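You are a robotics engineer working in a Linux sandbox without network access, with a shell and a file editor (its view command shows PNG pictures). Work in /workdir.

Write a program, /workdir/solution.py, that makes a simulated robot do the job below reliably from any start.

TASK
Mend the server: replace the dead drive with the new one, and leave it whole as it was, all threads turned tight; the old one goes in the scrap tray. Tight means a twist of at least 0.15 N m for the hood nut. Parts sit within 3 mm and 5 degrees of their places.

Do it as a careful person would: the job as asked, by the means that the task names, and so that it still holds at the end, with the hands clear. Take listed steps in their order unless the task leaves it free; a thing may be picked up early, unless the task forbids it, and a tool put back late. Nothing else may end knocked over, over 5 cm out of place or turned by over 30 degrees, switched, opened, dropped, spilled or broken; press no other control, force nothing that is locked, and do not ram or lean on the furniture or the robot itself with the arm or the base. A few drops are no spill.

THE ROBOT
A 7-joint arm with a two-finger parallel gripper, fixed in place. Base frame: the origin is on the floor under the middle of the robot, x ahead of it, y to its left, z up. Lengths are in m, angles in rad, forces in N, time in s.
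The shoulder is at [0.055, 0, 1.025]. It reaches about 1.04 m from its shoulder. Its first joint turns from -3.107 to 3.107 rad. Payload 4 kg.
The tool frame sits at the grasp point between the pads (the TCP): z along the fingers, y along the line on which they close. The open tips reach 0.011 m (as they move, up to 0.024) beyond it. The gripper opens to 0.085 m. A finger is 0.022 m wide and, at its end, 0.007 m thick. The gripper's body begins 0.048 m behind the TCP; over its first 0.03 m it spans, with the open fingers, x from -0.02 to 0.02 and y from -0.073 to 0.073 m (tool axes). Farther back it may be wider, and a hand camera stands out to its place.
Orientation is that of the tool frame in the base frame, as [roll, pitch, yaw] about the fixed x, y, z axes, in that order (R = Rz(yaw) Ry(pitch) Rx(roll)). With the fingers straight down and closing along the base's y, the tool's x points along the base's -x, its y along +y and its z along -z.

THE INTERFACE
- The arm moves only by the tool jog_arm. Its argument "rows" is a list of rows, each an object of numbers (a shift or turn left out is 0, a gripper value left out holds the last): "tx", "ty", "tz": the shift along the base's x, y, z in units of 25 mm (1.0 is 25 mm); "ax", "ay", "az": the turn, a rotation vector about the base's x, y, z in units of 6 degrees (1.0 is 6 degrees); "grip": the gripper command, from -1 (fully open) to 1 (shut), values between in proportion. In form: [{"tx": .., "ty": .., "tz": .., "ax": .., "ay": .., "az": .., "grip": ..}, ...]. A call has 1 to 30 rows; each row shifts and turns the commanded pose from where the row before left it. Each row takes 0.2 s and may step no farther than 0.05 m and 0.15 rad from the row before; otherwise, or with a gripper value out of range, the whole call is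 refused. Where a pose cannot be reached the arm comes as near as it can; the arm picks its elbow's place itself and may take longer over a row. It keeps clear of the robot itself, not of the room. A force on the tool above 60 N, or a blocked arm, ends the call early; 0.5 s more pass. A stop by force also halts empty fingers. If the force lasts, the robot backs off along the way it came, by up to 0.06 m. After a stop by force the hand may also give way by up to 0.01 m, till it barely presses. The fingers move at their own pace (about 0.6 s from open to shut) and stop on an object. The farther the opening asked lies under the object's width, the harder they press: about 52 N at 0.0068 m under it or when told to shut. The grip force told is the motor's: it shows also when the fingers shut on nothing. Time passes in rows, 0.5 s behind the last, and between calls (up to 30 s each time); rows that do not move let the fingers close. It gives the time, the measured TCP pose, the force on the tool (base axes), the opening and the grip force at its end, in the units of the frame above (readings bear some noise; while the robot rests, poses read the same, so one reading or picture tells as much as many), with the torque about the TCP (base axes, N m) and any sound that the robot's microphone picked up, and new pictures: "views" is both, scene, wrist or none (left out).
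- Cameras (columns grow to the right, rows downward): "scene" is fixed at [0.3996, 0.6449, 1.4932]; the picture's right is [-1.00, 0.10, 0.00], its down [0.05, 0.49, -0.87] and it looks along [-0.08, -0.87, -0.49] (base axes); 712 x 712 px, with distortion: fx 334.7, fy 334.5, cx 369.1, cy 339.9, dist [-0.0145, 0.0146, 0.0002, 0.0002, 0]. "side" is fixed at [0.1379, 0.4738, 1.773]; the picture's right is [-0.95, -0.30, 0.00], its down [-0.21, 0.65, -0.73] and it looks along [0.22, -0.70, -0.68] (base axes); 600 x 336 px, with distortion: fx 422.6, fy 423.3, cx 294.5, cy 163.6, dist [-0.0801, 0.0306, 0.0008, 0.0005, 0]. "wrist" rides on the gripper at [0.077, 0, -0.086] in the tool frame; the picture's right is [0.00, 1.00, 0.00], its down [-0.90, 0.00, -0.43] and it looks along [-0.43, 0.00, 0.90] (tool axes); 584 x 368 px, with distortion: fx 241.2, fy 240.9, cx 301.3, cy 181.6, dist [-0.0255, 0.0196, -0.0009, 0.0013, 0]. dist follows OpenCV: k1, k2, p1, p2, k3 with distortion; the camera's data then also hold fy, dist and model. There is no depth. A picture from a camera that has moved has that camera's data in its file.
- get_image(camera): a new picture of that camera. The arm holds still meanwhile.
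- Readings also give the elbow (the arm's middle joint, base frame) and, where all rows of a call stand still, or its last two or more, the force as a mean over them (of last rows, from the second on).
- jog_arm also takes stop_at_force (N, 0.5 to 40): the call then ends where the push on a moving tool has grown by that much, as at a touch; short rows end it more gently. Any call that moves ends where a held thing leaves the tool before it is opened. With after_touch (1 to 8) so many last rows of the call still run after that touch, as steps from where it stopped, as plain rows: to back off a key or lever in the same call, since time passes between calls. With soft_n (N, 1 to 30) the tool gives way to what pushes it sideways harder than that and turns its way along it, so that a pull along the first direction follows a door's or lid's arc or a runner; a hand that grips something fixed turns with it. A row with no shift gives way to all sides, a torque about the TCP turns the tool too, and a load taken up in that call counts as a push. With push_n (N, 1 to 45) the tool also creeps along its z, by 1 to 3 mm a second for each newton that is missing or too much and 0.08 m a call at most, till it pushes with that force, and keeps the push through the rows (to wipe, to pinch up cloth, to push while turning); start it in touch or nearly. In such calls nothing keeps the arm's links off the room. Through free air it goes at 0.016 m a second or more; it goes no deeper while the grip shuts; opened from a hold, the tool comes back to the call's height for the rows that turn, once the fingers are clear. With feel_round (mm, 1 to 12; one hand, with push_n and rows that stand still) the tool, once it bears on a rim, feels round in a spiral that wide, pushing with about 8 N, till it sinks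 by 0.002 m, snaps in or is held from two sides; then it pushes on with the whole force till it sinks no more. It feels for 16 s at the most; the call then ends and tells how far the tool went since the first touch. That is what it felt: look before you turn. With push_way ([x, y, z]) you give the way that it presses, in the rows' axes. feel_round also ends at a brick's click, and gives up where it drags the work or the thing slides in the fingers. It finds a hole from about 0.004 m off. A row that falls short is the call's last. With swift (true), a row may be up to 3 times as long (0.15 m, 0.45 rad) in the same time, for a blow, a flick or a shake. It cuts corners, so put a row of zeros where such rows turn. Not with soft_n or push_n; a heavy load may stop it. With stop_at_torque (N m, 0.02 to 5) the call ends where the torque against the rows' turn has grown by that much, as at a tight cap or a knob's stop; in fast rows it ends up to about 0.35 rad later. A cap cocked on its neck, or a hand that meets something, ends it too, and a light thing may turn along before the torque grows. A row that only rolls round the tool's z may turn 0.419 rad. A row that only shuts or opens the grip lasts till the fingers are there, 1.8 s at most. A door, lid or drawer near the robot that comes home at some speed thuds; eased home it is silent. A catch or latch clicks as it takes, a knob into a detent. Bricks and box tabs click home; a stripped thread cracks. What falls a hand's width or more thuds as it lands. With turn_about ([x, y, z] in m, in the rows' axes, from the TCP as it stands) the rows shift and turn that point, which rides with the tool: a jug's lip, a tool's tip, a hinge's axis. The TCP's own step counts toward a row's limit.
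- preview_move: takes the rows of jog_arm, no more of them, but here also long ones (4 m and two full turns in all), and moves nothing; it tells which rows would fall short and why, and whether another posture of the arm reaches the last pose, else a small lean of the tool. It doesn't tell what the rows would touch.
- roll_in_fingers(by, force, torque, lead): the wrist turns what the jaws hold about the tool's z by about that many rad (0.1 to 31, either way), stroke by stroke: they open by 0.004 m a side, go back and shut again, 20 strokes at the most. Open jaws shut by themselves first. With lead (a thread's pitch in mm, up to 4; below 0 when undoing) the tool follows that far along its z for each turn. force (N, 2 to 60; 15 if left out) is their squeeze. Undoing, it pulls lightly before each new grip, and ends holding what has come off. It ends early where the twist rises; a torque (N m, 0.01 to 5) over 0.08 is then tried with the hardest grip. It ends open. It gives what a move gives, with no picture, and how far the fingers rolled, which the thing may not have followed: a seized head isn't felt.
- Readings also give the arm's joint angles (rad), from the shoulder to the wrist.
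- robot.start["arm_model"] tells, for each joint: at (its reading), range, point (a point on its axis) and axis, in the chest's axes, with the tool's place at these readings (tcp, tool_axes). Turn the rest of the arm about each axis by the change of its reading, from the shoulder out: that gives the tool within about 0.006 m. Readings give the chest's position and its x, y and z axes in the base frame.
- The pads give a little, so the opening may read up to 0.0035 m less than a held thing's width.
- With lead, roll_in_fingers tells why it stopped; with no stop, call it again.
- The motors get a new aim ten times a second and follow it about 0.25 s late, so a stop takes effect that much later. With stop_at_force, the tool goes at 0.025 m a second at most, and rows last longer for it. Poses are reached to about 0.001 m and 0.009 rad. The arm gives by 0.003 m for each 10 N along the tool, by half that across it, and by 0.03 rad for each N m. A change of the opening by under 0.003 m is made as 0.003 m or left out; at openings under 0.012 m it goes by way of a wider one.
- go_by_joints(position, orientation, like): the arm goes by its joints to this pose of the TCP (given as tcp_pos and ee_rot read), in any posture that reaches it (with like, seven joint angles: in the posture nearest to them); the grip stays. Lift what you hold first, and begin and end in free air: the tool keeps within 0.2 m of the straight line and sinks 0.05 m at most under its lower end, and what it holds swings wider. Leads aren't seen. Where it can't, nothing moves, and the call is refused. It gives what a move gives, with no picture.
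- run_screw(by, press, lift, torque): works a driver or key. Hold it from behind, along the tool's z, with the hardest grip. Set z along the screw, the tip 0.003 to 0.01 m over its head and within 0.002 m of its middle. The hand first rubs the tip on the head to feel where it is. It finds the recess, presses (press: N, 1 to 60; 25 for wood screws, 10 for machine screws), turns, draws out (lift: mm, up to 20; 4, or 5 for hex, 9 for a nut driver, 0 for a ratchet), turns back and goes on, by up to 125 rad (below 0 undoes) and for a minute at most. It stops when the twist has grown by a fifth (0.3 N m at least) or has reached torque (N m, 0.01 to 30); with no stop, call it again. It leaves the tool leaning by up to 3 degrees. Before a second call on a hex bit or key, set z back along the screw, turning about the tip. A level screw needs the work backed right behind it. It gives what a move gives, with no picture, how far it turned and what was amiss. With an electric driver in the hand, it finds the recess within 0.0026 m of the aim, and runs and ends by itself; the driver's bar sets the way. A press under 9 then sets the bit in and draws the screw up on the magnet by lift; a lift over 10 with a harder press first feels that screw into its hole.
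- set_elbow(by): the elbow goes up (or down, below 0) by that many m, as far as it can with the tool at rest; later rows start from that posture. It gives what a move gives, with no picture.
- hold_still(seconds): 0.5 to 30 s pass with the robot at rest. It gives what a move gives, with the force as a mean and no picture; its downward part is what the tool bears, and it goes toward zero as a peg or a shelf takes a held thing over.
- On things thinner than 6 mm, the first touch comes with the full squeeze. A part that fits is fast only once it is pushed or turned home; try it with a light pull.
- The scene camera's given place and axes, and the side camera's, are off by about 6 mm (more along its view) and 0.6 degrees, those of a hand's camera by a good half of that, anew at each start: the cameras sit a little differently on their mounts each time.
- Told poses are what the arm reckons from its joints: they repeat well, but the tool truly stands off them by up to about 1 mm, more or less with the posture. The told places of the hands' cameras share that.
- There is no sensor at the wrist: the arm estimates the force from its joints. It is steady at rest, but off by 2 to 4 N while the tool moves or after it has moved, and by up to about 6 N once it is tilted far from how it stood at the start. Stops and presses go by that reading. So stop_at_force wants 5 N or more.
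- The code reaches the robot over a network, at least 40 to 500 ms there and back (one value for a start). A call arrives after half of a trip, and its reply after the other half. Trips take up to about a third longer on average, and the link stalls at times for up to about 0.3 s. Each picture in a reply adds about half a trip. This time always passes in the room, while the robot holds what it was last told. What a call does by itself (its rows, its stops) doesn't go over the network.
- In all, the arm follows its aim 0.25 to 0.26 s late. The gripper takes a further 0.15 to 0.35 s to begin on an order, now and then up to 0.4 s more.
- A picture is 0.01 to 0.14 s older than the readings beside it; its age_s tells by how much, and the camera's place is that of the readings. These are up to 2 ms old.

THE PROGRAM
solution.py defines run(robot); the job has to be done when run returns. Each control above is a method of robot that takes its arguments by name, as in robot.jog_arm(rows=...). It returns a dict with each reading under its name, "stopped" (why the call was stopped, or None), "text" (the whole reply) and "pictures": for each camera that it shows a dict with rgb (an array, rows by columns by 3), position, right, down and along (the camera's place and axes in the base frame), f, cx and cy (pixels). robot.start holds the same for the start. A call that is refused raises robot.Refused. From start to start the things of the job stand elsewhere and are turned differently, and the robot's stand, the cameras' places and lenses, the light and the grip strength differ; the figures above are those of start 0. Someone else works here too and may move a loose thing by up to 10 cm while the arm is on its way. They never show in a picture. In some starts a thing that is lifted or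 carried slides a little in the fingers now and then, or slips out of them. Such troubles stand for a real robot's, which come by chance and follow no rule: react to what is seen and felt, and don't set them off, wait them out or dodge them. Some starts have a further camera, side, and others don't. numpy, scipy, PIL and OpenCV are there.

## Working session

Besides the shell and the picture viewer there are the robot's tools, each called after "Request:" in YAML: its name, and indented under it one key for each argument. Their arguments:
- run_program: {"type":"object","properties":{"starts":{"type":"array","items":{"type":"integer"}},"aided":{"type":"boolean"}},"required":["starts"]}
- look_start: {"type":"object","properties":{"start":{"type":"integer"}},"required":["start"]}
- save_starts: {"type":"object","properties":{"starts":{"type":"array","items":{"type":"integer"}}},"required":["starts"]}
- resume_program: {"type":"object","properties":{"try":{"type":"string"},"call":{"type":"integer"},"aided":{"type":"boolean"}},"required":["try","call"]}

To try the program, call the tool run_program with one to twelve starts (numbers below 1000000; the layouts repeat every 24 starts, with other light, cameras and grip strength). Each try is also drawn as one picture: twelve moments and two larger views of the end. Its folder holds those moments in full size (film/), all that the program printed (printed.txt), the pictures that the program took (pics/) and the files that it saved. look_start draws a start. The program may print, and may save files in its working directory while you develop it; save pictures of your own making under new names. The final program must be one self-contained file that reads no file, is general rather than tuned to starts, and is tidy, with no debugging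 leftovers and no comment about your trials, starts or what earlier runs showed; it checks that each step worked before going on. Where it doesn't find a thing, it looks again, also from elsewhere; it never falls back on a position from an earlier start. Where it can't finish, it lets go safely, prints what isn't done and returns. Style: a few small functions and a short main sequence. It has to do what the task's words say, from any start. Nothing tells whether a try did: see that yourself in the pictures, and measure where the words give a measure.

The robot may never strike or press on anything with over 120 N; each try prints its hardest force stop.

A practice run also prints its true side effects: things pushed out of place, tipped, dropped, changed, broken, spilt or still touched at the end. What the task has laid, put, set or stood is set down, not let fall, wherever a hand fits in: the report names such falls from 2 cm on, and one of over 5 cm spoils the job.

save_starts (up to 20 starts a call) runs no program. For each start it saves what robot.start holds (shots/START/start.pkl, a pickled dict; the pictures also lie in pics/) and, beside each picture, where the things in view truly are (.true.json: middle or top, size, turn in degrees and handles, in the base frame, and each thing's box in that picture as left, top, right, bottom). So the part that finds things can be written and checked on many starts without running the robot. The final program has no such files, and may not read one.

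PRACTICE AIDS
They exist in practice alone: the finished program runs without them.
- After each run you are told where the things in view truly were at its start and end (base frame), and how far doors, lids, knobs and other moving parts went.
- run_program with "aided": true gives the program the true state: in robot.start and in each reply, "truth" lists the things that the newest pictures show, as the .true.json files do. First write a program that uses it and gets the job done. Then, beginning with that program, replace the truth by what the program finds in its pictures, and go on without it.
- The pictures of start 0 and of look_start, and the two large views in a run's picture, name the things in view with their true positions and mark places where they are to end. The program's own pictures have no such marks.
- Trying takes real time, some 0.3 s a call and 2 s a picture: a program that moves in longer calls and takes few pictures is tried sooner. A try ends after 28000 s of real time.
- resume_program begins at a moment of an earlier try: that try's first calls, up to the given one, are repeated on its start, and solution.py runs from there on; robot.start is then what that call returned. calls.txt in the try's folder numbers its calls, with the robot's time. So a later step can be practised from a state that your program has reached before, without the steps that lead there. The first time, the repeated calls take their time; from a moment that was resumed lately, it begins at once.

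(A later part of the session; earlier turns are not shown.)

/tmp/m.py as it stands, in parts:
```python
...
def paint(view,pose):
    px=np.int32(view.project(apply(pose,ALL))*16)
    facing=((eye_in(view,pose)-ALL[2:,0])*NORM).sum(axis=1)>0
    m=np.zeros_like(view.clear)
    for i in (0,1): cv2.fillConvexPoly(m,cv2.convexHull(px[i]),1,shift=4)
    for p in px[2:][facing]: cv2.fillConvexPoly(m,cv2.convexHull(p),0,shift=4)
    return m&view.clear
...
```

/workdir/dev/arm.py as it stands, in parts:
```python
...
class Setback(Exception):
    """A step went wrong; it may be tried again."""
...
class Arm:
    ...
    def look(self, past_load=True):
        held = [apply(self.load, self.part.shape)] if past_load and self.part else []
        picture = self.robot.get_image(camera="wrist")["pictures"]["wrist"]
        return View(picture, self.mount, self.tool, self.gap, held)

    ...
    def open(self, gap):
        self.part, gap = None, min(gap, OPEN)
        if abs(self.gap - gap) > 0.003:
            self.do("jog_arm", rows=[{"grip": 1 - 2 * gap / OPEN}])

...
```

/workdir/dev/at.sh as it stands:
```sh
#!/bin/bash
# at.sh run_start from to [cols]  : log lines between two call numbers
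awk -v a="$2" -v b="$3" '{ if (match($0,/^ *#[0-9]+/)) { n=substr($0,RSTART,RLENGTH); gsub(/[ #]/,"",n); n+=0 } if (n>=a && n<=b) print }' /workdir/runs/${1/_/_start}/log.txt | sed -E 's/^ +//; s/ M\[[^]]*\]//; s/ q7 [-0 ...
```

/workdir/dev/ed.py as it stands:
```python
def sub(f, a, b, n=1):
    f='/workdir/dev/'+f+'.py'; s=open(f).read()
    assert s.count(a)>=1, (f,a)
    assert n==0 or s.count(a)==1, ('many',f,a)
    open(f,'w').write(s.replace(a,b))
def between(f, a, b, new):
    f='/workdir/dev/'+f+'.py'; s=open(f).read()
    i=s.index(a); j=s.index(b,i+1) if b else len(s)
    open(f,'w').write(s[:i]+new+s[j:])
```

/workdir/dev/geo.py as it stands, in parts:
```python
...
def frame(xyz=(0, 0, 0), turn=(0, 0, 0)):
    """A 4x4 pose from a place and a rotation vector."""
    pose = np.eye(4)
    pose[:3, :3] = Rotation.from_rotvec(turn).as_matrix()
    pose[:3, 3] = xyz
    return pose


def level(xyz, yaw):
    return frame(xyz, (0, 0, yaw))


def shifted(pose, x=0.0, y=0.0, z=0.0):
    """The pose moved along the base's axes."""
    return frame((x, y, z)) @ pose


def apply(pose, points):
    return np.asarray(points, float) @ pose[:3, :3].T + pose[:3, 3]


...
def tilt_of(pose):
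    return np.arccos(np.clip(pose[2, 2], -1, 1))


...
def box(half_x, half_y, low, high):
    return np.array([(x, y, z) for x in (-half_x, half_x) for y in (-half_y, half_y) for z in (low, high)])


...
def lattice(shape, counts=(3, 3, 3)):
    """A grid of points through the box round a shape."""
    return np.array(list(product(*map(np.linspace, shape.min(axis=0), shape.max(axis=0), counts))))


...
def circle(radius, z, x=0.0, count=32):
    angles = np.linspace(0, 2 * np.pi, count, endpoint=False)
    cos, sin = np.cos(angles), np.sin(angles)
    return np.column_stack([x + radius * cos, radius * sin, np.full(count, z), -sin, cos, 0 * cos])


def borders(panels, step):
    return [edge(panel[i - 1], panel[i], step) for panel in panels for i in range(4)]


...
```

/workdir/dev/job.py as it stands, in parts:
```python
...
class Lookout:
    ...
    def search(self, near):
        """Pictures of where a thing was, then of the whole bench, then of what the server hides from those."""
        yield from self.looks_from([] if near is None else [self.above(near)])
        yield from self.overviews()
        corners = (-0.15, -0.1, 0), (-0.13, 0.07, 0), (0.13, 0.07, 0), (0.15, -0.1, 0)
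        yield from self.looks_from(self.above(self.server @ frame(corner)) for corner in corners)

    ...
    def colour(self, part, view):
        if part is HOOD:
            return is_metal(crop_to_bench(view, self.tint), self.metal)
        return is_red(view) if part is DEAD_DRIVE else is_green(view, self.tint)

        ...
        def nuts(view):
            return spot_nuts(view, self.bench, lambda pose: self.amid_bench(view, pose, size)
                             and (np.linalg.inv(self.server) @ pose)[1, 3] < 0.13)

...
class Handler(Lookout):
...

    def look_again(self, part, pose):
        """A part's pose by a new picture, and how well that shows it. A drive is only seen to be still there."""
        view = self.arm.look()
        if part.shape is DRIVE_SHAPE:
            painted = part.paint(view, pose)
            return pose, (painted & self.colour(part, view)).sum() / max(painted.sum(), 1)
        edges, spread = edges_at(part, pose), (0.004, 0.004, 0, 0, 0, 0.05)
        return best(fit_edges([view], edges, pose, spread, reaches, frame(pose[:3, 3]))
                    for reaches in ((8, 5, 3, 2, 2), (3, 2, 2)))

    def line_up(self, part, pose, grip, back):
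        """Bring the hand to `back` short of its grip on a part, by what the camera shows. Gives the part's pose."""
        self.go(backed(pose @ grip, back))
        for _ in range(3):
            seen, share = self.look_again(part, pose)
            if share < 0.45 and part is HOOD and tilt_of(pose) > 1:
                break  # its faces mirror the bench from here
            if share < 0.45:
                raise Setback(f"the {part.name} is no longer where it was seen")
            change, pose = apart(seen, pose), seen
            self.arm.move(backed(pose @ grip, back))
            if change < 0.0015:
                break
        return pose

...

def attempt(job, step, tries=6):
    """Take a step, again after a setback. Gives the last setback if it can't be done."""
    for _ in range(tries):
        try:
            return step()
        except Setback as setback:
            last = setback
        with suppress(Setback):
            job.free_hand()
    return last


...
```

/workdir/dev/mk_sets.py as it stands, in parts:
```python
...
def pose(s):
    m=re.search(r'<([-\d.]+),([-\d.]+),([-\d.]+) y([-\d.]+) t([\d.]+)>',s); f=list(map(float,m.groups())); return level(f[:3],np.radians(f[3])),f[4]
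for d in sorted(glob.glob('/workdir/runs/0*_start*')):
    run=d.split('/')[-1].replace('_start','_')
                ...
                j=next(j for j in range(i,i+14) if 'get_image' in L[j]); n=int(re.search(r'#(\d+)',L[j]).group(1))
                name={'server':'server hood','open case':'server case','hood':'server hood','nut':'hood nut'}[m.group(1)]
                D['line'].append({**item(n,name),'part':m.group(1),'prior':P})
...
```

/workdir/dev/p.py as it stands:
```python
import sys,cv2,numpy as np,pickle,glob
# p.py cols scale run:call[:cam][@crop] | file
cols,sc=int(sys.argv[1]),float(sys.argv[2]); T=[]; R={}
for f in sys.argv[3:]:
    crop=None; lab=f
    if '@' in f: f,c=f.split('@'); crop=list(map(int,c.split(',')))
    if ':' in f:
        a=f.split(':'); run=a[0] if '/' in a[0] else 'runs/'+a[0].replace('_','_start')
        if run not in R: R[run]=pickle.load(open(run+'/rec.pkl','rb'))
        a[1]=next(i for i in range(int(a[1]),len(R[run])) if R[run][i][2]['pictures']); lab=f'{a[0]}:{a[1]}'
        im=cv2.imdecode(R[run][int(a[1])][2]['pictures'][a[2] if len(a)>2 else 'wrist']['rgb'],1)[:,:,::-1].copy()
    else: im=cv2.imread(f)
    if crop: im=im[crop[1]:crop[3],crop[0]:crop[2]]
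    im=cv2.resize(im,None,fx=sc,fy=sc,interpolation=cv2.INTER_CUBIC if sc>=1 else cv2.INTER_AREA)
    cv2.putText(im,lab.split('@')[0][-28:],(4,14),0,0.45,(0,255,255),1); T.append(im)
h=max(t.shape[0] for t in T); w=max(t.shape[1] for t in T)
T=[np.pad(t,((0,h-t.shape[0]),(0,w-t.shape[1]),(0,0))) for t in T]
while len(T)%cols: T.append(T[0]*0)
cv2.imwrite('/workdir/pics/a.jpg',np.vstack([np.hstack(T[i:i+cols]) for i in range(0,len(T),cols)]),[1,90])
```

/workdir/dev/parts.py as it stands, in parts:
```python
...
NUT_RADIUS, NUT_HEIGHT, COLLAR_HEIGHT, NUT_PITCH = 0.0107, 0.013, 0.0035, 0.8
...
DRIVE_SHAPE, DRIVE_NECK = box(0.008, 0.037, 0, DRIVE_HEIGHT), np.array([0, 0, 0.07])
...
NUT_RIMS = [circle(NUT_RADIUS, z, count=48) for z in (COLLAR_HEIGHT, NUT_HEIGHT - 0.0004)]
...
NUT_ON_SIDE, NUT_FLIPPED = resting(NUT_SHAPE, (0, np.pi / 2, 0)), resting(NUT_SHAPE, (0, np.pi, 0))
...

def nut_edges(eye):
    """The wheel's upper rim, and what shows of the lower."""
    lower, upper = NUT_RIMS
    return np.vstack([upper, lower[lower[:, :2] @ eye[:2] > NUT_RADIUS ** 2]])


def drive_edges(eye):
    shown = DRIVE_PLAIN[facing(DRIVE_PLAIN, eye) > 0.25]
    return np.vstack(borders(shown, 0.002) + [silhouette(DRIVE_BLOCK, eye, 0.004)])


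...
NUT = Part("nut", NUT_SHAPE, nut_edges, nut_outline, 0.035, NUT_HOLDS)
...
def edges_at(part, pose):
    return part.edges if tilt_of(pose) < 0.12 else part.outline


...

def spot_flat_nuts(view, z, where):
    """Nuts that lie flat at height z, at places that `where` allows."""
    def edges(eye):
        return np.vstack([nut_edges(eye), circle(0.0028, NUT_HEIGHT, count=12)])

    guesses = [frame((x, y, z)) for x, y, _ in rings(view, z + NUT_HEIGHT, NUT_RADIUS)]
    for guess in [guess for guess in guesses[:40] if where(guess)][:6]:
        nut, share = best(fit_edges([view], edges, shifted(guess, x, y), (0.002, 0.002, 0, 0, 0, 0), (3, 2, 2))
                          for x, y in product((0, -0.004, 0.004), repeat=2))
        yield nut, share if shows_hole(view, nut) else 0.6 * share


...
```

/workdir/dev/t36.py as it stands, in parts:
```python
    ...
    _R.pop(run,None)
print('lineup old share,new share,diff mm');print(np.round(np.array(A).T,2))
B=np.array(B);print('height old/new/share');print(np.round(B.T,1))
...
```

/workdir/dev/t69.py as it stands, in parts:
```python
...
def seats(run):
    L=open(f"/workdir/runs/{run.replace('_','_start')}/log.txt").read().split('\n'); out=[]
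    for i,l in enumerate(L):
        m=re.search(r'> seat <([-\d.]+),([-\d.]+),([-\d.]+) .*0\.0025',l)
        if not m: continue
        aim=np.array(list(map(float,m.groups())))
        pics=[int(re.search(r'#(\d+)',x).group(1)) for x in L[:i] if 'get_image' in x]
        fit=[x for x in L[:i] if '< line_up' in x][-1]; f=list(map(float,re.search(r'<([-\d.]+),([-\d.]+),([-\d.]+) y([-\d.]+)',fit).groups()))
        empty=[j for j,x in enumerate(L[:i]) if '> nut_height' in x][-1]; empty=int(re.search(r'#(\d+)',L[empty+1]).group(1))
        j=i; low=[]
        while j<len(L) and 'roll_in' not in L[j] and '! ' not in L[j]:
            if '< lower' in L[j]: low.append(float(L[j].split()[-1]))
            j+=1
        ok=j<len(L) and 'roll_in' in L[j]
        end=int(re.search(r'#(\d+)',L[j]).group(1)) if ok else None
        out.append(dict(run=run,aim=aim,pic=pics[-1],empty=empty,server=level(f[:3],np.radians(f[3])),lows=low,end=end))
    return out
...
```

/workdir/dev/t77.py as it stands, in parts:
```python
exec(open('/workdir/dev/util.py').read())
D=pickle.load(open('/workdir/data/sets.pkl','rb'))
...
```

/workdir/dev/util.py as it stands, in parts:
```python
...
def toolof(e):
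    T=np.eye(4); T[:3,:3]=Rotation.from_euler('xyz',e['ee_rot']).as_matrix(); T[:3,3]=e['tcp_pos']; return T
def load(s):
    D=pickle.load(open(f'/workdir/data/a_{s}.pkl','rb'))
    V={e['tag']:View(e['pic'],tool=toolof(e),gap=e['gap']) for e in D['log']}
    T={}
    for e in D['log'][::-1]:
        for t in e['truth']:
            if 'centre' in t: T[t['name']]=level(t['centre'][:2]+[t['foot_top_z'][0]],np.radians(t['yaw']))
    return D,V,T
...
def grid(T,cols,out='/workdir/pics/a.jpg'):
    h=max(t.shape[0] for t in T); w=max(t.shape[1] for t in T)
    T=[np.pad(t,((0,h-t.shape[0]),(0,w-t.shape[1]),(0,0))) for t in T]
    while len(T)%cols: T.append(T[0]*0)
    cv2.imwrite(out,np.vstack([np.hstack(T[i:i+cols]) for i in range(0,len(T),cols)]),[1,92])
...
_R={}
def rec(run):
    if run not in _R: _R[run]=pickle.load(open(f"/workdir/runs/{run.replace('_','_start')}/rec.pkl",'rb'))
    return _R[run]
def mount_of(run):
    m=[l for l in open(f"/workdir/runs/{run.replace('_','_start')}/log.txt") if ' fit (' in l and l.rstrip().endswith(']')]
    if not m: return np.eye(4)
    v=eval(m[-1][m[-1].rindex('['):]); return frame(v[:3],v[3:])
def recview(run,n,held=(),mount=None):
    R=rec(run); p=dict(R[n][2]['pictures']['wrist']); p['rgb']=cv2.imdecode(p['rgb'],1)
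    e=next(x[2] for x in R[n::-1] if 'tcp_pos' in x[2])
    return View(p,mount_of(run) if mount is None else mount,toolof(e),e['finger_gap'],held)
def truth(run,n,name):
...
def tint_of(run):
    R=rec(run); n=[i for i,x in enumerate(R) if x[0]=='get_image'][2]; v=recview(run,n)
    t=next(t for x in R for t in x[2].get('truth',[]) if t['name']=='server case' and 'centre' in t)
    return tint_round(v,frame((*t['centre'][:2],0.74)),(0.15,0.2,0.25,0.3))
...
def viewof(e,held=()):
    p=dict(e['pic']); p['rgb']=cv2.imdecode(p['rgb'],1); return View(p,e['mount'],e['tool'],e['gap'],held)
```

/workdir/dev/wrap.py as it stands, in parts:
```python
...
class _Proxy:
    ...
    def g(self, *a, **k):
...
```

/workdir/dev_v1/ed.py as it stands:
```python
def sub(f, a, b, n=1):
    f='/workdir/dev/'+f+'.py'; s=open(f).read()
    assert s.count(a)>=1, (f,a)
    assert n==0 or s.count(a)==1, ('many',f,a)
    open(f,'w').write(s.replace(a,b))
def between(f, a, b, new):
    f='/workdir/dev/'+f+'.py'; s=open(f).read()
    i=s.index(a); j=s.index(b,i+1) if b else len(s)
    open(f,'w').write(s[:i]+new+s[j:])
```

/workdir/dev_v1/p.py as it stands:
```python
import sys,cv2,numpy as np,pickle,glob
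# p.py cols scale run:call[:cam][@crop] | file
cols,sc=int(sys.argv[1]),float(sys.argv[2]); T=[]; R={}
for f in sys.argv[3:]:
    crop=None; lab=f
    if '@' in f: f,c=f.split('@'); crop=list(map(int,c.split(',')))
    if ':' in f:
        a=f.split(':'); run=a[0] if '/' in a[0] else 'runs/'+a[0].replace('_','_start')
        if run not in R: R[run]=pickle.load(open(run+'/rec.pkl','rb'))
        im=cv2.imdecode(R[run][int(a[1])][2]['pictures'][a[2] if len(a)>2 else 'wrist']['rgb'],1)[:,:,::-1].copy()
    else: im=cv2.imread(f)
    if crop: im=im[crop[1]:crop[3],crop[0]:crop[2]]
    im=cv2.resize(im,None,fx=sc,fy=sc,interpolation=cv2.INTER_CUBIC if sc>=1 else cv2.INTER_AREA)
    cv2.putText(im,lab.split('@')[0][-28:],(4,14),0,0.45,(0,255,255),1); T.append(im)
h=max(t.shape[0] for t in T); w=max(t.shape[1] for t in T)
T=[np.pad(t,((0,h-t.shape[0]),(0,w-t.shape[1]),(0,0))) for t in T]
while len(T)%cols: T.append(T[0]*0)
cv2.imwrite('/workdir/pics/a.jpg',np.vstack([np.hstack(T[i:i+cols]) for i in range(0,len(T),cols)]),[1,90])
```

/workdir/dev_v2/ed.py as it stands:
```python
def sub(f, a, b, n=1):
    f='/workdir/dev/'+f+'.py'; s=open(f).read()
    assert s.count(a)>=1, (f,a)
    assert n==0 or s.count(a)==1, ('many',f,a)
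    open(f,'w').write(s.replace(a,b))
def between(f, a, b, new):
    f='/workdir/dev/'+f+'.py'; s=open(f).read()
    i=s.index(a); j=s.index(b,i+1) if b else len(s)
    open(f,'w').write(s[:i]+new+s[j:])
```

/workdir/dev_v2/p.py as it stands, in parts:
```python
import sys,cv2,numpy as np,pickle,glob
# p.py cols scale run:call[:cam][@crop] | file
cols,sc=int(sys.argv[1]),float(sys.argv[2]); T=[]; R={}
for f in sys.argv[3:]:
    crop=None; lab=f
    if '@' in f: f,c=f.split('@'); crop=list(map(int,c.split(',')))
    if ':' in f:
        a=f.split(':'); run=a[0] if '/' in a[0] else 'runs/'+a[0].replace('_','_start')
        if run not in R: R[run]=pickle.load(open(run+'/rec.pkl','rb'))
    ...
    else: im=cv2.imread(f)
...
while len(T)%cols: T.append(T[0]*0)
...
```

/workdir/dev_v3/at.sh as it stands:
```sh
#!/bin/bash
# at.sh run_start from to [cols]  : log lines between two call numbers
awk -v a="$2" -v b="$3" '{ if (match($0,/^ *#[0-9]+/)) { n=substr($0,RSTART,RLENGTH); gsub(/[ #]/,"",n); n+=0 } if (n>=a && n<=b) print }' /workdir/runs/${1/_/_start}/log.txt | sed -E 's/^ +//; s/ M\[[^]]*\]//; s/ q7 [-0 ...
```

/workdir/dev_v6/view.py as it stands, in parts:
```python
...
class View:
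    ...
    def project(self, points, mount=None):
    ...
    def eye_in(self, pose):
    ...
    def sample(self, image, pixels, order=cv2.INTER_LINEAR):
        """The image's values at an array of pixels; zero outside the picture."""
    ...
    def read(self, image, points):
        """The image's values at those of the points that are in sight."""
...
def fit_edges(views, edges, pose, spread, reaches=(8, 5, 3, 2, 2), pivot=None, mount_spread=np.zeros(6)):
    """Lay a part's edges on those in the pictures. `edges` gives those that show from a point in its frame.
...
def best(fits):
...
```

```bash
cd /workdir && cat > dev/mk_nuts.py <<'EOF'
# close pictures of flat-lying nuts before a grasp, with the truth
exec(open('/workdir/dev/util.py').read())
import os
path='/workdir/data/nuts.pkl'
D=pickle.load(open(path,'rb')) if os.path.exists(path) else dict(done=set(),items=[])
def pose(s):
    m=re.search(r'<([-\d.]+),([-\d.]+),([-\d.]+) y([-\d.]+) t([\d.]+)>',s); f=list(map(float,m.groups())); return level(f[:3],np.radians(f[3])),f[4]
for d in sorted(glob.glob('/workdir/runs/0*_start*')):
    run=d.split('/')[-1].replace('_start','_')
    if run in D['done'] or run<'017' or not os.path.exists(d+'/rec.pkl') or not os.path.exists(d+'/log.txt'): continue
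    D['done'].add(run); L=open(d+'/log.txt').read().split('\n'); R=rec(run); M=mount_of(run)
    bench=[l for l in L if '< line_up' in l]
    def item(n,P,kind):
        p=dict(R[n][2]['pictures']['wrist']); e=next(x[2] for x in R[n::-1] if 'tcp_pos' in x[2])
        t=[t for t in R[n][2].get('truth') or [] if t['name']=='hood nut' and 'centre' in t and np.linalg.norm(np.array(t['centre'][:2])-P[:2,3])<0.008]
        if t: D['items'].append(dict(run=run,n=n,pic=p,tool=toolof(e),gap=e['finger_gap'],mount=M,truth=t[0],prior=P,kind=kind))
    for i,l in enumerate(L):
        try:
            if '> line_up nut' in l:
                P,t=pose(l)
                if t>0.05: continue
                j=next(j for j in range(i,i+14) if 'get_image' in L[j]); item(int(re.search(r'#(\d+)',L[j]).group(1)),P,'line')
            if '< nut_on_bench' in l or '< nut_on_hood' in l:
                P,t=pose(l)
                if t>0.05: continue
                j=next(j for j in range(i,i-14,-1) if 'get_image' in L[j]); item(int(re.search(r'#(\d+)',L[j]).group(1)),P,'above')
        except (StopIteration,IndexError,KeyError,AttributeError): pass
    _R.pop(run)
pickle.dump(D,open(path,'wb'))
import collections; print(collections.Counter((e['kind'],round(e['truth']['tilt']/30)*30) for e in D['items']))
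EOF
timeout 550 python3 dev/mk_nuts.py; grep -n "def viewof" -A4 dev/util.py
```

```text
Counter({('above', 0): 106, ('line', 0): 102, ('above', 180): 23, ('line', 180): 22, ('above', 90): 2, ('line', 90): 2})
78:def viewof(e,held=()):
79-    p=dict(e['pic']); p['rgb']=cv2.imdecode(p['rgb'],1); return View(p,e['mount'],e['tool'],e['gap'],held)
```

```bash
cd /workdir && cat > dev/t80.py <<'EOF'
exec(open('/workdir/dev/util.py').read())
D=pickle.load(open('/workdir/data/nuts.pkl','rb'))['items']
T=[]
for tilt,cnt in ((180,22),(0,18)):
    E=[e for e in D if e['kind']=='line' and abs(e['truth']['tilt']-tilt)<20]
    for e in E[::max(1,len(E)//cnt)][:cnt]:
        v=viewof(e); u,w=v.project([e['truth']['centre']])[0].round().astype(int)
        im=np.pad(v.rgb,((60,60),(60,60),(0,0)))[w+60-36:w+60+36,u+60-36:u+60+36]
        im=cv2.resize(np.clip(255*(im/255)**0.6,0,255)[:,:,::-1].astype(np.uint8),None,fx=2.4,fy=2.4,interpolation=cv2.INTER_CUBIC)
        cv2.putText(im,f"{e['run']} {tilt}",(2,12),0,0.4,(0,255,255)); T.append(im)
grid(T,8)
EOF
rm -f pics/a.jpg; python3 dev/t80.py
```

```text
(no output)
```

View /workdir/pics/a.jpg

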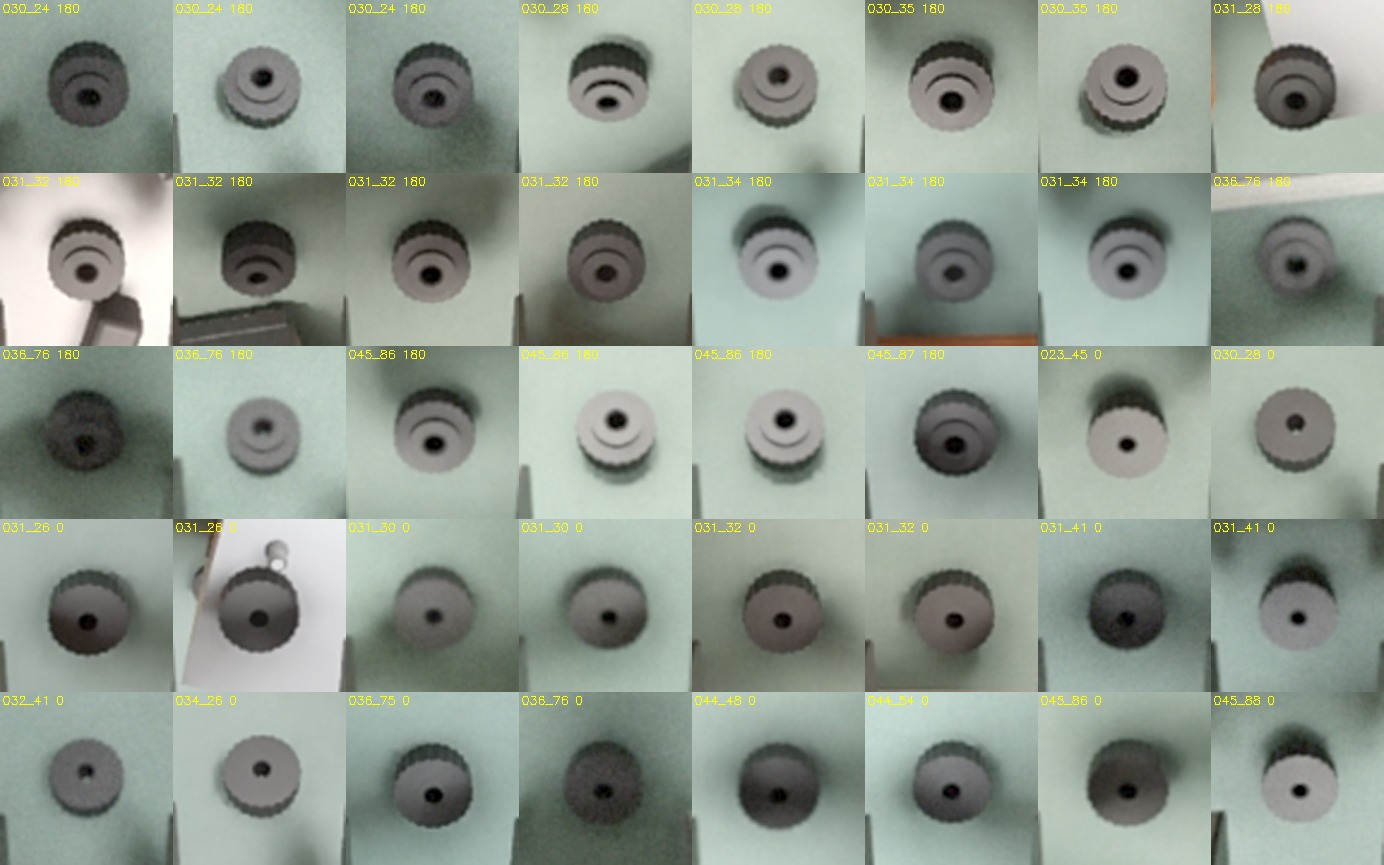

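```bash
cd /workdir && cat > dev/t81.py <<'EOF'
exec(open('/workdir/dev/util.py').read())
D=[e for e in pickle.load(open('/workdir/data/nuts.pkl','rb'))['items'] if e['kind']=='line' and not 20<e['truth']['tilt']<160]
def near_side(ring,eye): return ring[ring[:,:2]@eye[:2]>ring[0,0]**2]
def mk(rh,rf,rc):
    def edges(eye):
        lower,upper=NUT_RIMS
        if eye[2]>0: return np.vstack([upper,near_side(lower,eye),circle(rh,NUT_HEIGHT,count=16)])
        return np.vstack([lower,near_side(upper,eye),circle(rf,0,count=16),*(near_side(circle(rc,z),eye) for z in (0,COLLAR_HEIGHT))])
    return edges
V=[viewof(e) for e in D]
def fit(v,E,P):
    return best(fit_edges([v],E,shifted(P,x,y),(0.004,0.004,0,0,0,0),r,frame(P[:3,3])) for r in ((8,5,3,2,2),(3,2,2)) for x,y in [(0,0),*circle(0.002,0,count=4)[:,:2]])
for prm in ((0.0023,0.003,0.0074),(0.0023,0.003,0.007),(0.0025,0.0033,0.0072)):
    E=mk(*prm); R=[]
    for e,v in zip(D,V):
        P=e['prior']; T=np.array(e['truth']['centre'][:2])
        a=fit(v,E,P); b=fit(v,E,P@NUT_FLIPPED); c=fit(v,nut_edges,P)
        R.append((e['truth']['tilt']>90,a[1],b[1],*[1000*np.linalg.norm(x[0][:2,3]-T) for x in (a,b,c)],c[1]))
    R=np.array(R); U,F=R[R[:,0]==0],R[R[:,0]==1]
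    print(prm,'up: share',np.percentile(U[:,1],[0,5,50]).round(2),'margin',np.sort(U[:,1]-U[:,2])[:6].round(2),'err',np.percentile(U[:,3],[50,95,100]).round(1),'old err',np.percentile(U[:,5],[50,95,100]).round(1),'old share',np.percentile(U[:,6],[0,5,50]).round(2))
    print('   flipped: share',np.percentile(F[:,2],[0,5,50]).round(2),'margin',np.sort(F[:,2]-F[:,1]).round(2),'err',np.percentile(F[:,4],[50,95,100]).round(1))
EOF
timeout 570 python3 dev/t81.py
```

```text
(0.0023, 0.003, 0.0074) up: share [0.5  0.77 0.89] margin [0.1  0.1  0.12 0.12 0.12 0.15] err [0.7 1.4 4.6] old err [0.7 1.4 4.6] old share [0.55 0.72 0.88]
   flipped: share [0.42 0.44 0.79] margin [-0.13 -0.1  -0.08 -0.07 -0.05 -0.04 -0.03 -0.02 -0.01 -0.    0.01  0.01  0.02  0.02  0.03  0.03  0.05  0.05  0.07  0.1   0.11  0.19] err [1.  4.3 4.7]
(0.0023, 0.003, 0.007) up: share [0.5  0.77 0.89] margin [0.1  0.11 0.12 0.12 0.12 0.15] err [0.7 1.4 4.6] old err [0.7 1.4 4.6] old share [0.55 0.72 0.88]
   flipped: share [0.47 0.47 0.87] margin [-0.06 -0.02  0.01  0.01  0.02  0.04  0.05  0.05  0.05  0.05  0.06  0.06  0.07  0.07  0.08  0.1   0.11  0.12  0.13  0.13  0.15  0.19] err [1.  4.4 4.7]
(0.0025, 0.0033, 0.0072) up: share [0.49 0.77 0.89] margin [0.08 0.11 0.13 0.16 0.16 0.16] err [0.7 1.4 4.6] old err [0.7 1.4 4.6] old share [0.55 0.72 0.88]
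   flipped: share [0.44 0.46 0.8 ] margin [-0.13 -0.08 -0.07 -0.07 -0.01 -0.01 -0.    0.01  0.01  0.01  0.01  0.02  0.04  0.04  0.05  0.06  0.1   0.12  0.12  0.13  0.13  0.14] err [1.1 4.3 4.6]
```

```bash
cd /workdir && cat > dev/t82.py <<'EOF'
exec(open('/workdir/dev/util.py').read())
D=[e for e in pickle.load(open('/workdir/data/nuts.pkl','rb'))['items'] if e['kind']=='line' and not 20<e['truth']['tilt']<160]
def hole(view,nut):
    spots=apply(nut,lattice(box(0.007,0.007,NUT_HEIGHT,NUT_HEIGHT),(57,57,1)))
    face=np.log(view.sample(view.grey,view.project(spots)).reshape(57,57)+8)
    dark=ndimage.gaussian_filter(face,12)-ndimage.gaussian_filter(face,5)
    dark[np.hypot(*np.mgrid[-28:29,-28:29])>20]=0
    return spots[dark.argmax()],dark.max()
R=[];T=[]
for e in D:
    v=viewof(e); P=e['prior']; t=np.array(e['truth']['centre'])
    nut,share=best(fit_edges([v],nut_edges,shifted(P,x,y),(0.004,0.004,0,0,0,0),r,frame(P[:3,3])) for r in ((8,5,3,2,2),(3,2,2)) for x,y in [(0,0),*circle(0.002,0,count=4)[:,:2]])
    h,d=hole(v,nut); eye=v.eye_in(nut)-(0,0,NUT_HEIGHT); s=-eye[:2]/eye[2]*COLLAR_HEIGHT
    off=h[:2]-nut[:2,3]
    R.append((e['truth']['tilt']>90,off@s/(s@s),1000*np.linalg.norm(s),share,d,1000*np.linalg.norm(h[:2]-t[:2]),1000*np.linalg.norm(nut[:2,3]-t[:2]),1000*(t[2]-P[2,3]),1000*np.linalg.norm(P[:2,3]-t[:2])))
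    if R[-1][0] or R[-1][1]>0.3 or R[-1][5]>1.8 or R[-1][6]>1.8: print(e['run'],e['n'],np.round(R[-1],2))
R=np.array(R); U=R[R[:,0]==0]; print(np.percentile(U,[0,5,50,95,100],axis=0).round(2))
EOF
timeout 570 python3 dev/t82.py
```

```text
030_24 147 [ 0.    0.79  1.46  0.58  0.75  5.2   4.08 -7.    0.32]
030_24 322 [1.   0.5  2.01 0.94 0.67 1.33 2.24 5.6  0.32]
030_24 429 [ 1.    0.01  1.42  0.44  1.    5.08  5.12 -7.    0.64]
030_24 594 [1.   0.51 2.02 0.85 0.77 0.81 1.84 5.6  0.51]
030_28 147 [ 0.    0.82  1.54  0.56  0.69  5.81  4.64 -7.2   1.04]
030_28 306 [1.   0.62 3.69 0.97 0.99 1.73 4.02 5.4  1.  ]
030_28 480 [ 1.    2.23  1.6   0.39  0.81  5.18  1.63 -7.2   1.17]
030_35 147 [ 0.    0.36  1.44  0.55  0.9   4.77  4.37 -6.7   0.28]
030_35 214 [1.   0.71 2.05 0.97 1.19 0.08 1.38 5.9  0.81]
030_35 363 [ 1.    2.13  1.52  0.45  1.19  5.12  1.92 -6.7   0.2 ]
031_28 481 [1.   0.5  1.99 0.94 0.74 0.73 1.38 5.5  0.81]
031_32 247 [1.   0.77 1.94 0.97 0.93 0.5  1.22 5.9  0.9 ]
031_32 396 [1.   0.6  3.75 0.97 0.61 0.77 2.35 5.9  0.36]
031_32 428 [1.   0.75 2.01 0.97 1.07 0.99 1.28 5.9  1.17]
031_32 461 [1.   0.5  2.   0.94 0.66 0.39 0.64 5.9  0.86]
031_34 231 [1.   0.78 1.93 0.94 1.19 0.52 1.89 5.7  1.3 ]
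031_34 336 [1.   0.39 1.92 0.85 0.64 0.07 0.75 5.7  1.44]
031_34 378 [1.   0.81 1.95 0.94 1.09 0.18 1.78 5.7  0.95]
033_32 145 [0.   0.   1.51 0.88 1.05 1.83 1.83 6.   0.9 ]
036_76 955 [1.   0.79 1.26 0.7  0.81 0.87 1.89 5.4  1.92]
036_76 985 [1.   0.56 1.97 0.75 0.44 1.31 2.32 5.4  1.26]
036_76 1093 [ 1.    1.93  1.55  0.33  0.64  5.81  2.89 -7.2   0.92]
045_86 738 [1.   0.62 2.   0.94 1.11 0.83 2.09 5.4  1.52]
045_86 825 [ 1.    2.04  1.59  0.38  1.19  5.38  2.59 -7.2   1.63]
045_86 966 [ 1.    2.    1.62  0.39  1.21  4.95  1.85 -7.2   1.  ]
045_87 820 [1.   0.41 1.83 0.91 0.72 0.67 1.26 5.7  1.3 ]
[[ 0.   -2.83  0.06  0.55  0.52  0.03  0.12 -7.2   0.14]
 [ 0.   -0.17  1.44  0.72  0.58  0.23  0.17  5.3   0.2 ]
 [ 0.    0.    1.98  0.88  0.75  0.73  0.73  5.6   0.8 ]
 [ 0.    0.17  2.09  0.94  1.05  1.42  1.37  6.    1.42]
 [ 0.    0.82  5.19  0.97  1.14  5.81  4.64  6.3   1.79]]
```

```bash
cd /workdir && cat > dev/t83.py <<'EOF'
exec(open('/workdir/dev/util.py').read())
D=[e for e in pickle.load(open('/workdir/data/nuts.pkl','rb'))['items'] if e['kind']=='line' and not 20<e['truth']['tilt']<160]
def near_side(ring,eye): return ring[ring[:,:2]@eye[:2]>ring[0,0]**2]
def edges(eye):
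    lower,upper=NUT_RIMS
    if eye[2]>0: return np.vstack([upper,near_side(lower,eye),circle(0.0023,NUT_HEIGHT,count=24)])
    return np.vstack([lower,near_side(upper,eye),circle(0.003,0,count=24),*(near_side(circle(0.007,z),eye) for z in (0,COLLAR_HEIGHT))])
def fit(v,E,P):
    return best(fit_edges([v],E,shifted(P,x,y),(0.004,0.004,0,0,0,0),r,frame(P[:3,3])) for r in ((8,5,3,2,2),(3,2,2)) for x,y in [(0,0),*circle(0.002,0,count=4)[:,:2]])
def valley(v,nut):
    eye=v.eye_in(nut); out=[]
    for r,z in ((0.0052,0),(0.007,COLLAR_HEIGHT/2),(0.0088,COLLAR_HEIGHT)):
        ring=circle(r,z,count=48)[:,:3]; ring=ring[ring[:,:2]@eye[:2]>0.6*r*np.linalg.norm(eye[:2])]
        out.append(np.log(v.sample(v.rgb,v.project(apply(nut,ring))).mean()+8))
    return (out[0]+out[2])/2-out[1], min(out[0],out[2])-out[1]
R=[]
for e in D:
    v=viewof(e); P=e['prior']; t=np.array(e['truth']['centre'])
    if t[2]-P[2,3]<0: P=shifted(P,z=-0.0126)
    a=fit(v,edges,P); b=fit(v,edges,P@NUT_FLIPPED)
    eye=v.eye_in(P)
    R.append((e['truth']['tilt']>90,a[1],b[1],b[1]-a[1],*valley(v,b[0]),*[1000*np.linalg.norm(x[0][:2,3]-t[:2]) for x in (a,b)],np.linalg.norm(eye[:2])/eye[2]))
    if R[-1][0] or R[-1][3]>-0.1 or R[-1][4]>0.03: print(e['run'],e['n'],np.round(R[-1],2))
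R=np.array(R); U=R[R[:,0]==0]; print(np.percentile(U,[0,5,50,95,100],axis=0).round(2))
EOF
timeout 570 python3 dev/t83.py
```

```text
030_24 322 [ 1.    0.85  0.83 -0.01  0.56  0.52  2.2   0.47  0.54]
030_24 429 [1.   0.78 0.83 0.05 0.42 0.4  0.8  0.58 0.37]
030_24 594 [1.   0.8  0.88 0.08 0.68 0.67 1.81 0.23 0.54]
030_28 306 [1.   0.75 0.98 0.23 1.42 1.39 4.02 0.95 0.96]
030_28 480 [1.   0.83 0.95 0.12 0.44 0.43 0.78 0.64 0.4 ]
030_35 214 [1.   0.81 0.95 0.14 1.17 1.07 1.36 0.68 0.55]
030_35 363 [1.   0.8  0.9  0.1  0.68 0.66 0.93 0.58 0.37]
031_28 481 [1.   0.85 0.93 0.09 0.64 0.61 1.36 0.91 0.52]
031_30 549 [ 0.    0.83  0.42 -0.41  0.11 -0.72  0.81  4.51  0.49]
031_32 247 [1.   0.85 0.92 0.06 0.74 0.7  1.19 0.61 0.52]
031_32 396 [1.   0.75 0.89 0.14 0.85 0.68 2.35 1.37 0.98]
031_32 428 [1.   0.87 0.95 0.08 0.83 0.67 1.25 1.26 0.53]
031_32 461 [1.   0.85 0.9  0.05 0.57 0.56 0.6  1.18 0.53]
031_34 231 [1.   0.77 0.97 0.2  0.6  0.52 1.87 0.56 0.51]
031_34 336 [1.   0.8  0.85 0.05 0.42 0.41 0.7  0.98 0.51]
031_34 378 [1.   0.8  0.9  0.1  0.59 0.53 1.76 0.24 0.51]
036_76 955 [1.   0.62 0.75 0.12 0.24 0.19 1.87 1.   0.33]
036_76 985 [1.   0.69 0.78 0.09 0.18 0.14 2.28 1.02 0.52]
036_76 1093 [1.   0.79 0.86 0.07 0.3  0.28 1.94 0.86 0.39]
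045_86 691 [ 0.    0.73  0.38 -0.35  0.03 -0.04  0.76  1.66  0.53]
045_86 738 [1.   0.77 0.92 0.15 0.69 0.57 2.08 0.23 0.52]
045_86 825 [1.   0.85 0.92 0.06 0.44 0.4  2.54 2.55 0.39]
045_86 966 [1.   0.83 0.91 0.09 0.46 0.42 1.52 1.77 0.39]
045_87 820 [1.   0.87 0.88 0.01 0.4  0.25 1.22 1.06 0.48]
045_91 434 [ 0.    0.84  0.47 -0.38  0.11 -0.32  0.62  3.98  0.51]
[[ 0.    0.73  0.33 -0.56 -0.47 -0.93  0.1   0.3   0.01]
 [ 0.    0.8   0.41 -0.51 -0.04 -0.23  0.16  0.64  0.37]
 [ 0.    0.91  0.52 -0.37 -0.   -0.05  0.73  1.67  0.52]
 [ 0.    0.98  0.65 -0.25  0.01  0.    1.3   2.74  0.55]
 [ 0.    0.98  0.73 -0.19  0.11  0.01  1.83  4.51  1.29]]
```

```bash
cd /workdir && cat > /tmp/e.py <<'EOF'
import sys; sys.path.insert(0,'/workdir/dev')
from ed import *
between('parts','def nut_edges','def drive_edges','''def nut_edges(eye):
    """The wheel's rim toward the eye and what shows of the other; on the underside, the collar and the hole too."""
    lower, upper = NUT_RIMS
    if eye[2] > 0:
        return np.vstack([upper, near_side(lower, eye)])
    collar = [near_side(circle(0.007, z), eye) for z in (0, COLLAR_HEIGHT)]
    return np.vstack([lower, near_side(upper, eye), circle(0.003, 0, count=24), *collar])


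''')
sub('geo','def borders','''def near_side(ring, eye):
    """The part of a level circle round the origin that faces `eye`."""
    return ring[(ring[:, :2] * (eye[:2] - ring[:, :2])).sum(axis=1) > 0]


def borders''')
sub('parts','''    return part.edges if tilt_of(pose) < 0.12 else part.outline''','''    return part.edges if tilt_of(pose) < 0.12 or part is NUT and tilt_of(pose) > 3 else part.outline''')
sub('parts','def spot_flat_nuts','''def shows_collar(view, nut):
    """Whether the collar's side shows as a dark arc, as it does on a nut that lies upside down at this pose."""
    def brightness(radius, z):
        angles = np.arctan2(*view.eye_in(nut)[1::-1]) + np.linspace(-0.9, 0.9, 15)
        arc = np.column_stack([radius * np.cos(angles), radius * np.sin(angles), np.full(15, z)])
        return view.sample(view.rgb, view.project(apply(nut, arc))).mean() + 8

    return brightness(0.007, COLLAR_HEIGHT / 2) < 0.93 * min(brightness(0.0052, 0), brightness(0.0088, COLLAR_HEIGHT))


def spot_flat_nuts''')
between('job','    def look_again','    def line_up','''    def look_again(self, part, pose):
        """A part's pose by a new picture, and how well that shows it. A drive is only seen to be still there."""
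        def fitted(guess):
            return best(fit_edges([view], edges_at(part, guess), guess, (0.004, 0.004, 0, 0, 0, 0.05), reaches,
                                  frame(guess[:3, 3])) for reaches in ((8, 5, 3, 2, 2), (3, 2, 2)))

        view = self.arm.look()
        if part.shape is DRIVE_SHAPE:
            painted = part.paint(view, pose)
            return pose, (painted & self.colour(part, view)).sum() / max(painted.sum(), 1)
        if part is NUT and tilt_of(pose) < 0.12:
            flipped, share = fitted(pose @ NUT_FLIPPED)
            if share > 0.6 and shows_collar(view, flipped):
                self.places[NUT.name] = flipped
                raise Setback("the nut lies upside down")
        return fitted(pose)

''')
sub('job','def attempt(job, step, tries=6):','def attempt(job, step, tries=20):')
EOF
python3 /tmp/e.py; cat > dev/t84.py <<'EOF'
exec(open('/workdir/dev/util.py').read())
D=[e for e in pickle.load(open('/workdir/data/nuts.pkl','rb'))['items'] if e['kind']=='line' and not 20<e['truth']['tilt']<160]
def fitted(v,g): return best(fit_edges([v],edges_at(NUT,g),g,(0.004,0.004,0,0,0,0.05),r,frame(g[:3,3])) for r in ((8,5,3,2,2),(3,2,2)))
R=[]
for e in D:
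    v=viewof(e); P=e['prior']; t=np.array(e['truth']['centre'])
    if t[2]-P[2,3]<0: P=shifted(P,z=-0.0126)
    a=fitted(v,P); b=fitted(v,P@NUT_FLIPPED)
    R.append((e['truth']['tilt']>90,a[1],b[1],shows_collar(v,b[0]),*[1000*np.linalg.norm(x[0][:2,3]-t[:2]) for x in (a,b)]))
    if R[-1][0] or R[-1][3] or a[1]<0.6: print(e['run'],e['n'],np.round(R[-1],2),end=' | ')
EOF
python3 dev/t84.py; dev/at.sh 045_87 912 919 200; dev/at.sh 045_87 659 662 200
```

```text
030_24 322 [1.   0.94 0.83 1.   2.24 0.47] | 030_24 429 [1.   0.85 0.81 1.   0.83 0.58] | 030_24 594 [1.   0.85 0.88 1.   1.85 0.23] | 030_28 306 [1.   0.97 0.97 1.   4.02 0.94] | 030_28 480 [1.   0.91 0.95 1.   0.8  0.64] | 030_35 214 [1.   0.97 0.93 1.   1.38 0.68] | 030_35 363 [1.   0.91 0.86 1.   0.93 0.6 ] | 031_28 481 [1.   0.94 0.93 1.   1.4  0.91] | 031_32 247 [1.   0.94 0.92 1.   1.23 0.61] | 031_32 396 [1.   0.97 0.89 1.   2.35 1.38] | 031_32 428 [1.   0.97 0.93 1.   1.27 1.25] | 031_32 461 [1.   0.94 0.88 1.   0.64 1.17] | 031_34 231 [1.   0.91 0.95 1.   1.88 0.56] | 031_34 336 [1.   0.85 0.83 1.   0.77 0.98] | 031_34 378 [1.   0.94 0.87 1.   1.78 0.25] | 036_76 955 [1.   0.7  0.75 1.   1.89 0.99] | 036_76 985 [1.   0.75 0.77 1.   2.32 1.05] | 036_76 1093 [1.   0.88 0.86 1.   1.97 0.86] | 045_86 738 [1.   0.94 0.92 1.   2.09 0.23] | 045_86 825 [1.   0.94 0.91 1.   2.56 2.55] | 045_86 966 [1.   0.88 0.91 1.   1.52 1.77] | 045_87 820 [1.   0.88 0.88 1.   1.27 1.06] | #912 t2594 x29 saf=12 p[0.2555,-0.4815,0.7866] F[-1.4,-1.9,2.0] gap 0.0376 gf 0.1 
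#913 get_image 
best (<0.2548,-0.5250,0.7529 y-180.0 t0.000>,0.5714)
#914 t2596 x1  p[0.2547,-0.4818,0.787] F[-0.9,-1.9,2.1] gap 0.0376 gf 0.1 
< line_up <0.2548,-0.5250,0.7529 y-180.0 t0.000>
#915 t2599 x12 saf=8 p[0.2546,-0.5094,0.7644] F[-2.0,-2.9,1.2] gap 0.0376 gf 0.0 
#916 t2600 grip=1.00  p[0.2548,-0.5089,0.765] F[-1.3,-3.3,1.2] gap 0.0 gf 40.4 
TRUTH hood nut2 [0.268,-0.56,0.746] y-79.0 t180
#917 t2602 hold_still seconds=0.5 p[0.255,-0.5089,0.7653] F[-1.2,-3.1,1.3] gap 0.0 gf 40.4 
#918 t2603 grip=0.12  p[0.255,-0.5089,0.7652] F[-1.5,-3.0,1.2] gap 0.038 gf 0.1 
! take the fingers missed the nut
> free_hand
> lift 0.1600
#919 t2610 x30 saf=15 p[0.2543,-0.5087,0.8825] F[-1.5,-3.1,-1.1] gap 0.038 gf 0.1 
#659 t1708 x26 saf=12 p[0.6522,-0.2201,0.8006] F[-0.2,-3.0,0.1] gap 0.038 gf 0.0 
#660 get_image 
best (<0.6527,-0.2221,0.7403 y0.0 t0.000>,0.4545)
#661 t1709 x1  p[0.6524,-0.2222,0.8007] F[-0.6,-1.5,0.5] gap 0.038 gf 0.1 
#662 get_image 
best (<0.6517,-0.2244,0.7403 y0.0 t0.000>,0.3939)
! line_up the nut is no longer where it was seen
> free_hand
> lift 0.1600
```

```bash
cd /workdir && dev/at.sh 045_86 349 404 230 | grep -v "^best\|^> \(try_best\|free_spot\|check_load\)\|^< \(try_best\|free_spot\)" | head -70; rm -f pics/a.jpg; python3 dev/p.py 3 0.8 045_87:660 045_94:447 045_90:503
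```

```text
#349 get_image 
#351 t987 x4  p[0.6483,0.4754,0.959] F[0.0,1.0,-1.0] gap 0.0852 gf 0.0 
#352 get_image 
masks (<0.6306,0.5550,0.7423 y-0.1 t0.003>,0.7643)
fit (<0.6307,0.5541,0.7436 y0.1 t0.005>,0.9318) [-0.0021,-0.0001,0.0053,0.0079,0.0055,0.0011]
< find <0.6308,0.5545,0.7436 y0.1 t0.000>
< find_by_colour <0.6308,0.5545,0.7436 y0.1 t0.000>
< find_drive <0.6308,0.5545,0.7436 y0.1 t0.000>
> fetch new drive <0.6308,0.5545,0.7436 y0.1 t0.000>
> take new drive <0.6308,0.5545,0.7436 y0.1 t0.000> <-0.0100,0.0000,0.0728 y0.0 t0.449> 0.0720
> line_up new drive <0.6308,0.5545,0.7436 y0.1 t0.000> <-0.0100,0.0000,0.0728 y0.0 t0.449> 0.0600
#354 t995 x16  p[0.5949,0.5546,0.9278] F[-0.9,0.9,0.2] gap 0.0852 gf 0.0 
#355 t998 x12 saf=12 p[0.5951,0.5543,0.8705] F[-0.2,1.6,0.0] gap 0.0852 gf 0.0 
#356 get_image 
#357 t1000 x1  p[0.5949,0.5544,0.8705] F[-0.1,1.6,0.2] gap 0.0852 gf 0.1 
< line_up <0.6308,0.5545,0.7436 y0.1 t0.000>
#358 t1004 x20 saf=8 p[0.6213,0.554,0.8168] F[0.2,0.5,0.1] gap 0.0852 gf 0.1 
#359 t1006 grip=1.00  p[0.6205,0.5544,0.8171] F[-0.5,2.1,1.9] gap 0.072 gf 43.3 
TRUTH new drive [0.63,0.555,0.802] y0.0 t0
#360 t1008 hold_still seconds=0.5 p[0.6205,0.5542,0.8171] F[-0.9,2.1,2.3] gap 0.072 gf 44.2 
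> lift 0.1600
#361 t1014 x30 saf=15 p[0.6114,0.5448,0.9329] F[-0.2,0.9,-2.9] gap 0.072 gf 44.0 
TRUTH new drive [0.621,0.546,0.912] y0.0 t0; spare drive tray [0.629,0.553,0.752] y0.0 t0
#362 t1017 x10 saf=15 p[0.6088,0.5421,0.9718] F[-0.2,1.3,-1.9] gap 0.072 gf 43.6 
TRUTH new drive [0.619,0.543,0.951] y0.0 t0
> park <0.6308,0.5545,0.7436 y0.1 t0.000>
> put_down <0.4850,0.3900,0.7406 y0.1 t0.000>
TRUTH new drive [0.619,0.543,0.952] y0.0 t0
#364 t1022 x20  p[0.4753,0.3834,0.9734] F[-0.5,1.2,-3.4] gap 0.072 gf 42.9 
TRUTH new drive [0.484,0.389,0.949] y30.0 t1
#365 t1028 x27 saf=12 p[0.4759,0.3835,0.8433] F[-0.7,2.3,-2.5] gap 0.072 gf 43.4 
TRUTH new drive [0.484,0.389,0.819] y30.0 t1
#366 get_image 
> lower <0.4850,0.3900,0.7406 y30.1 t0.000> 0.0200
#367 t1030 x2  p[0.4751,0.384,0.8337] F[-0.1,1.4,-1.7] gap 0.072 gf 43.6 
TRUTH new drive [0.483,0.39,0.809] y30.0 t1
#368 t1033 x17 saf=6 p[0.4761,0.3842,0.8226] F[-0.2,1.0,-0.6] gap 0.072 gf 43.6 stopped in row 10; 
TRUTH new drive [0.482,0.389,0.798] y30.0 t0
#369 t1034 x11 saf=6 p[0.4759,0.3837,0.8226] F[0.8,1.5,0.3] gap 0.072 gf 43.8 stopped in row 4; 
TRUTH new drive [0.482,0.388,0.798] y30.0 t0
< lower 0.0085
! put_down the place for the new drive is taken
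> free_hand
> lift 0.1600
#370 t1041 x30 saf=15 p[0.4757,0.3837,0.9426] F[-0.9,1.6,-1.6] gap 0.072 gf 43.7 
TRUTH new drive [0.482,0.388,0.918] y30.0 t0
#371 t1043 x8 saf=15 p[0.4757,0.3843,0.9752] F[-0.6,0.7,-2.5] gap 0.072 gf 44.1 
TRUTH new drive [0.482,0.389,0.95] y30.0 t0
> park <0.4849,0.3897,0.9018 y30.0 t0.006>
> put_down <0.4400,0.3850,0.7406 y0.1 t0.000>
TRUTH new drive [0.482,0.389,0.949] y30.0 t0
#373 t1048 x20  p[0.4292,0.3844,0.9744] F[-0.1,0.5,-2.8] gap 0.072 gf 44.0 
TRUTH new drive [0.437,0.386,0.949] y1.0 t0
#374 t1055 x27 saf=12 p[0.4297,0.384,0.8447] F[0.3,1.4,-2.3] gap 0.072 gf 43.6 
TRUTH new drive [0.437,0.385,0.819] y1.0 t0
#375 get_image 
> lower <0.4400,0.3850,0.7406 y0.1 t0.000> 0.0200
#376 t1057 x3  p[0.4291,0.3841,0.8344] F[0.2,0.6,-1.7] gap 0.072 gf 43.4 
TRUTH new drive [0.436,0.385,0.809] y0.0 t0
#377 t1059 x17 saf=6 p[0.4292,0.3848,0.823] F[0.1,0.7,-2.1] gap 0.072 gf 44.0 stopped in row 9; 
TRUTH new drive [0.436,0.386,0.798] y0.0 t0
#378 t1061 x11 saf=6 p[0.4294,0.3855,0.8228] F[-0.8,-0.1,0.0] gap 0.072 gf 44.1 stopped in row 4; 
TRUTH new drive [0.437,0.386,0.798] y0.0 t0
< lower 0.0087
! put_down the place for the new drive is taken
> lift 0.1600
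#379 t1067 x30 saf=15 p[0.4294,0.3847,0.9427] F[-0.6,0.7,-2.6] gap 0.072 gf 43.6 
TRUTH new drive [0.437,0.386,0.918] y0.0 t0
#380 t1070 x8 saf=15 p[0.4295,0.3846,0.9745] F[-1.0,0.9,-3.7] gap 0.072 gf 44.0 
TRUTH new drive [0.437,0.386,0.949] y0.0 t0
```

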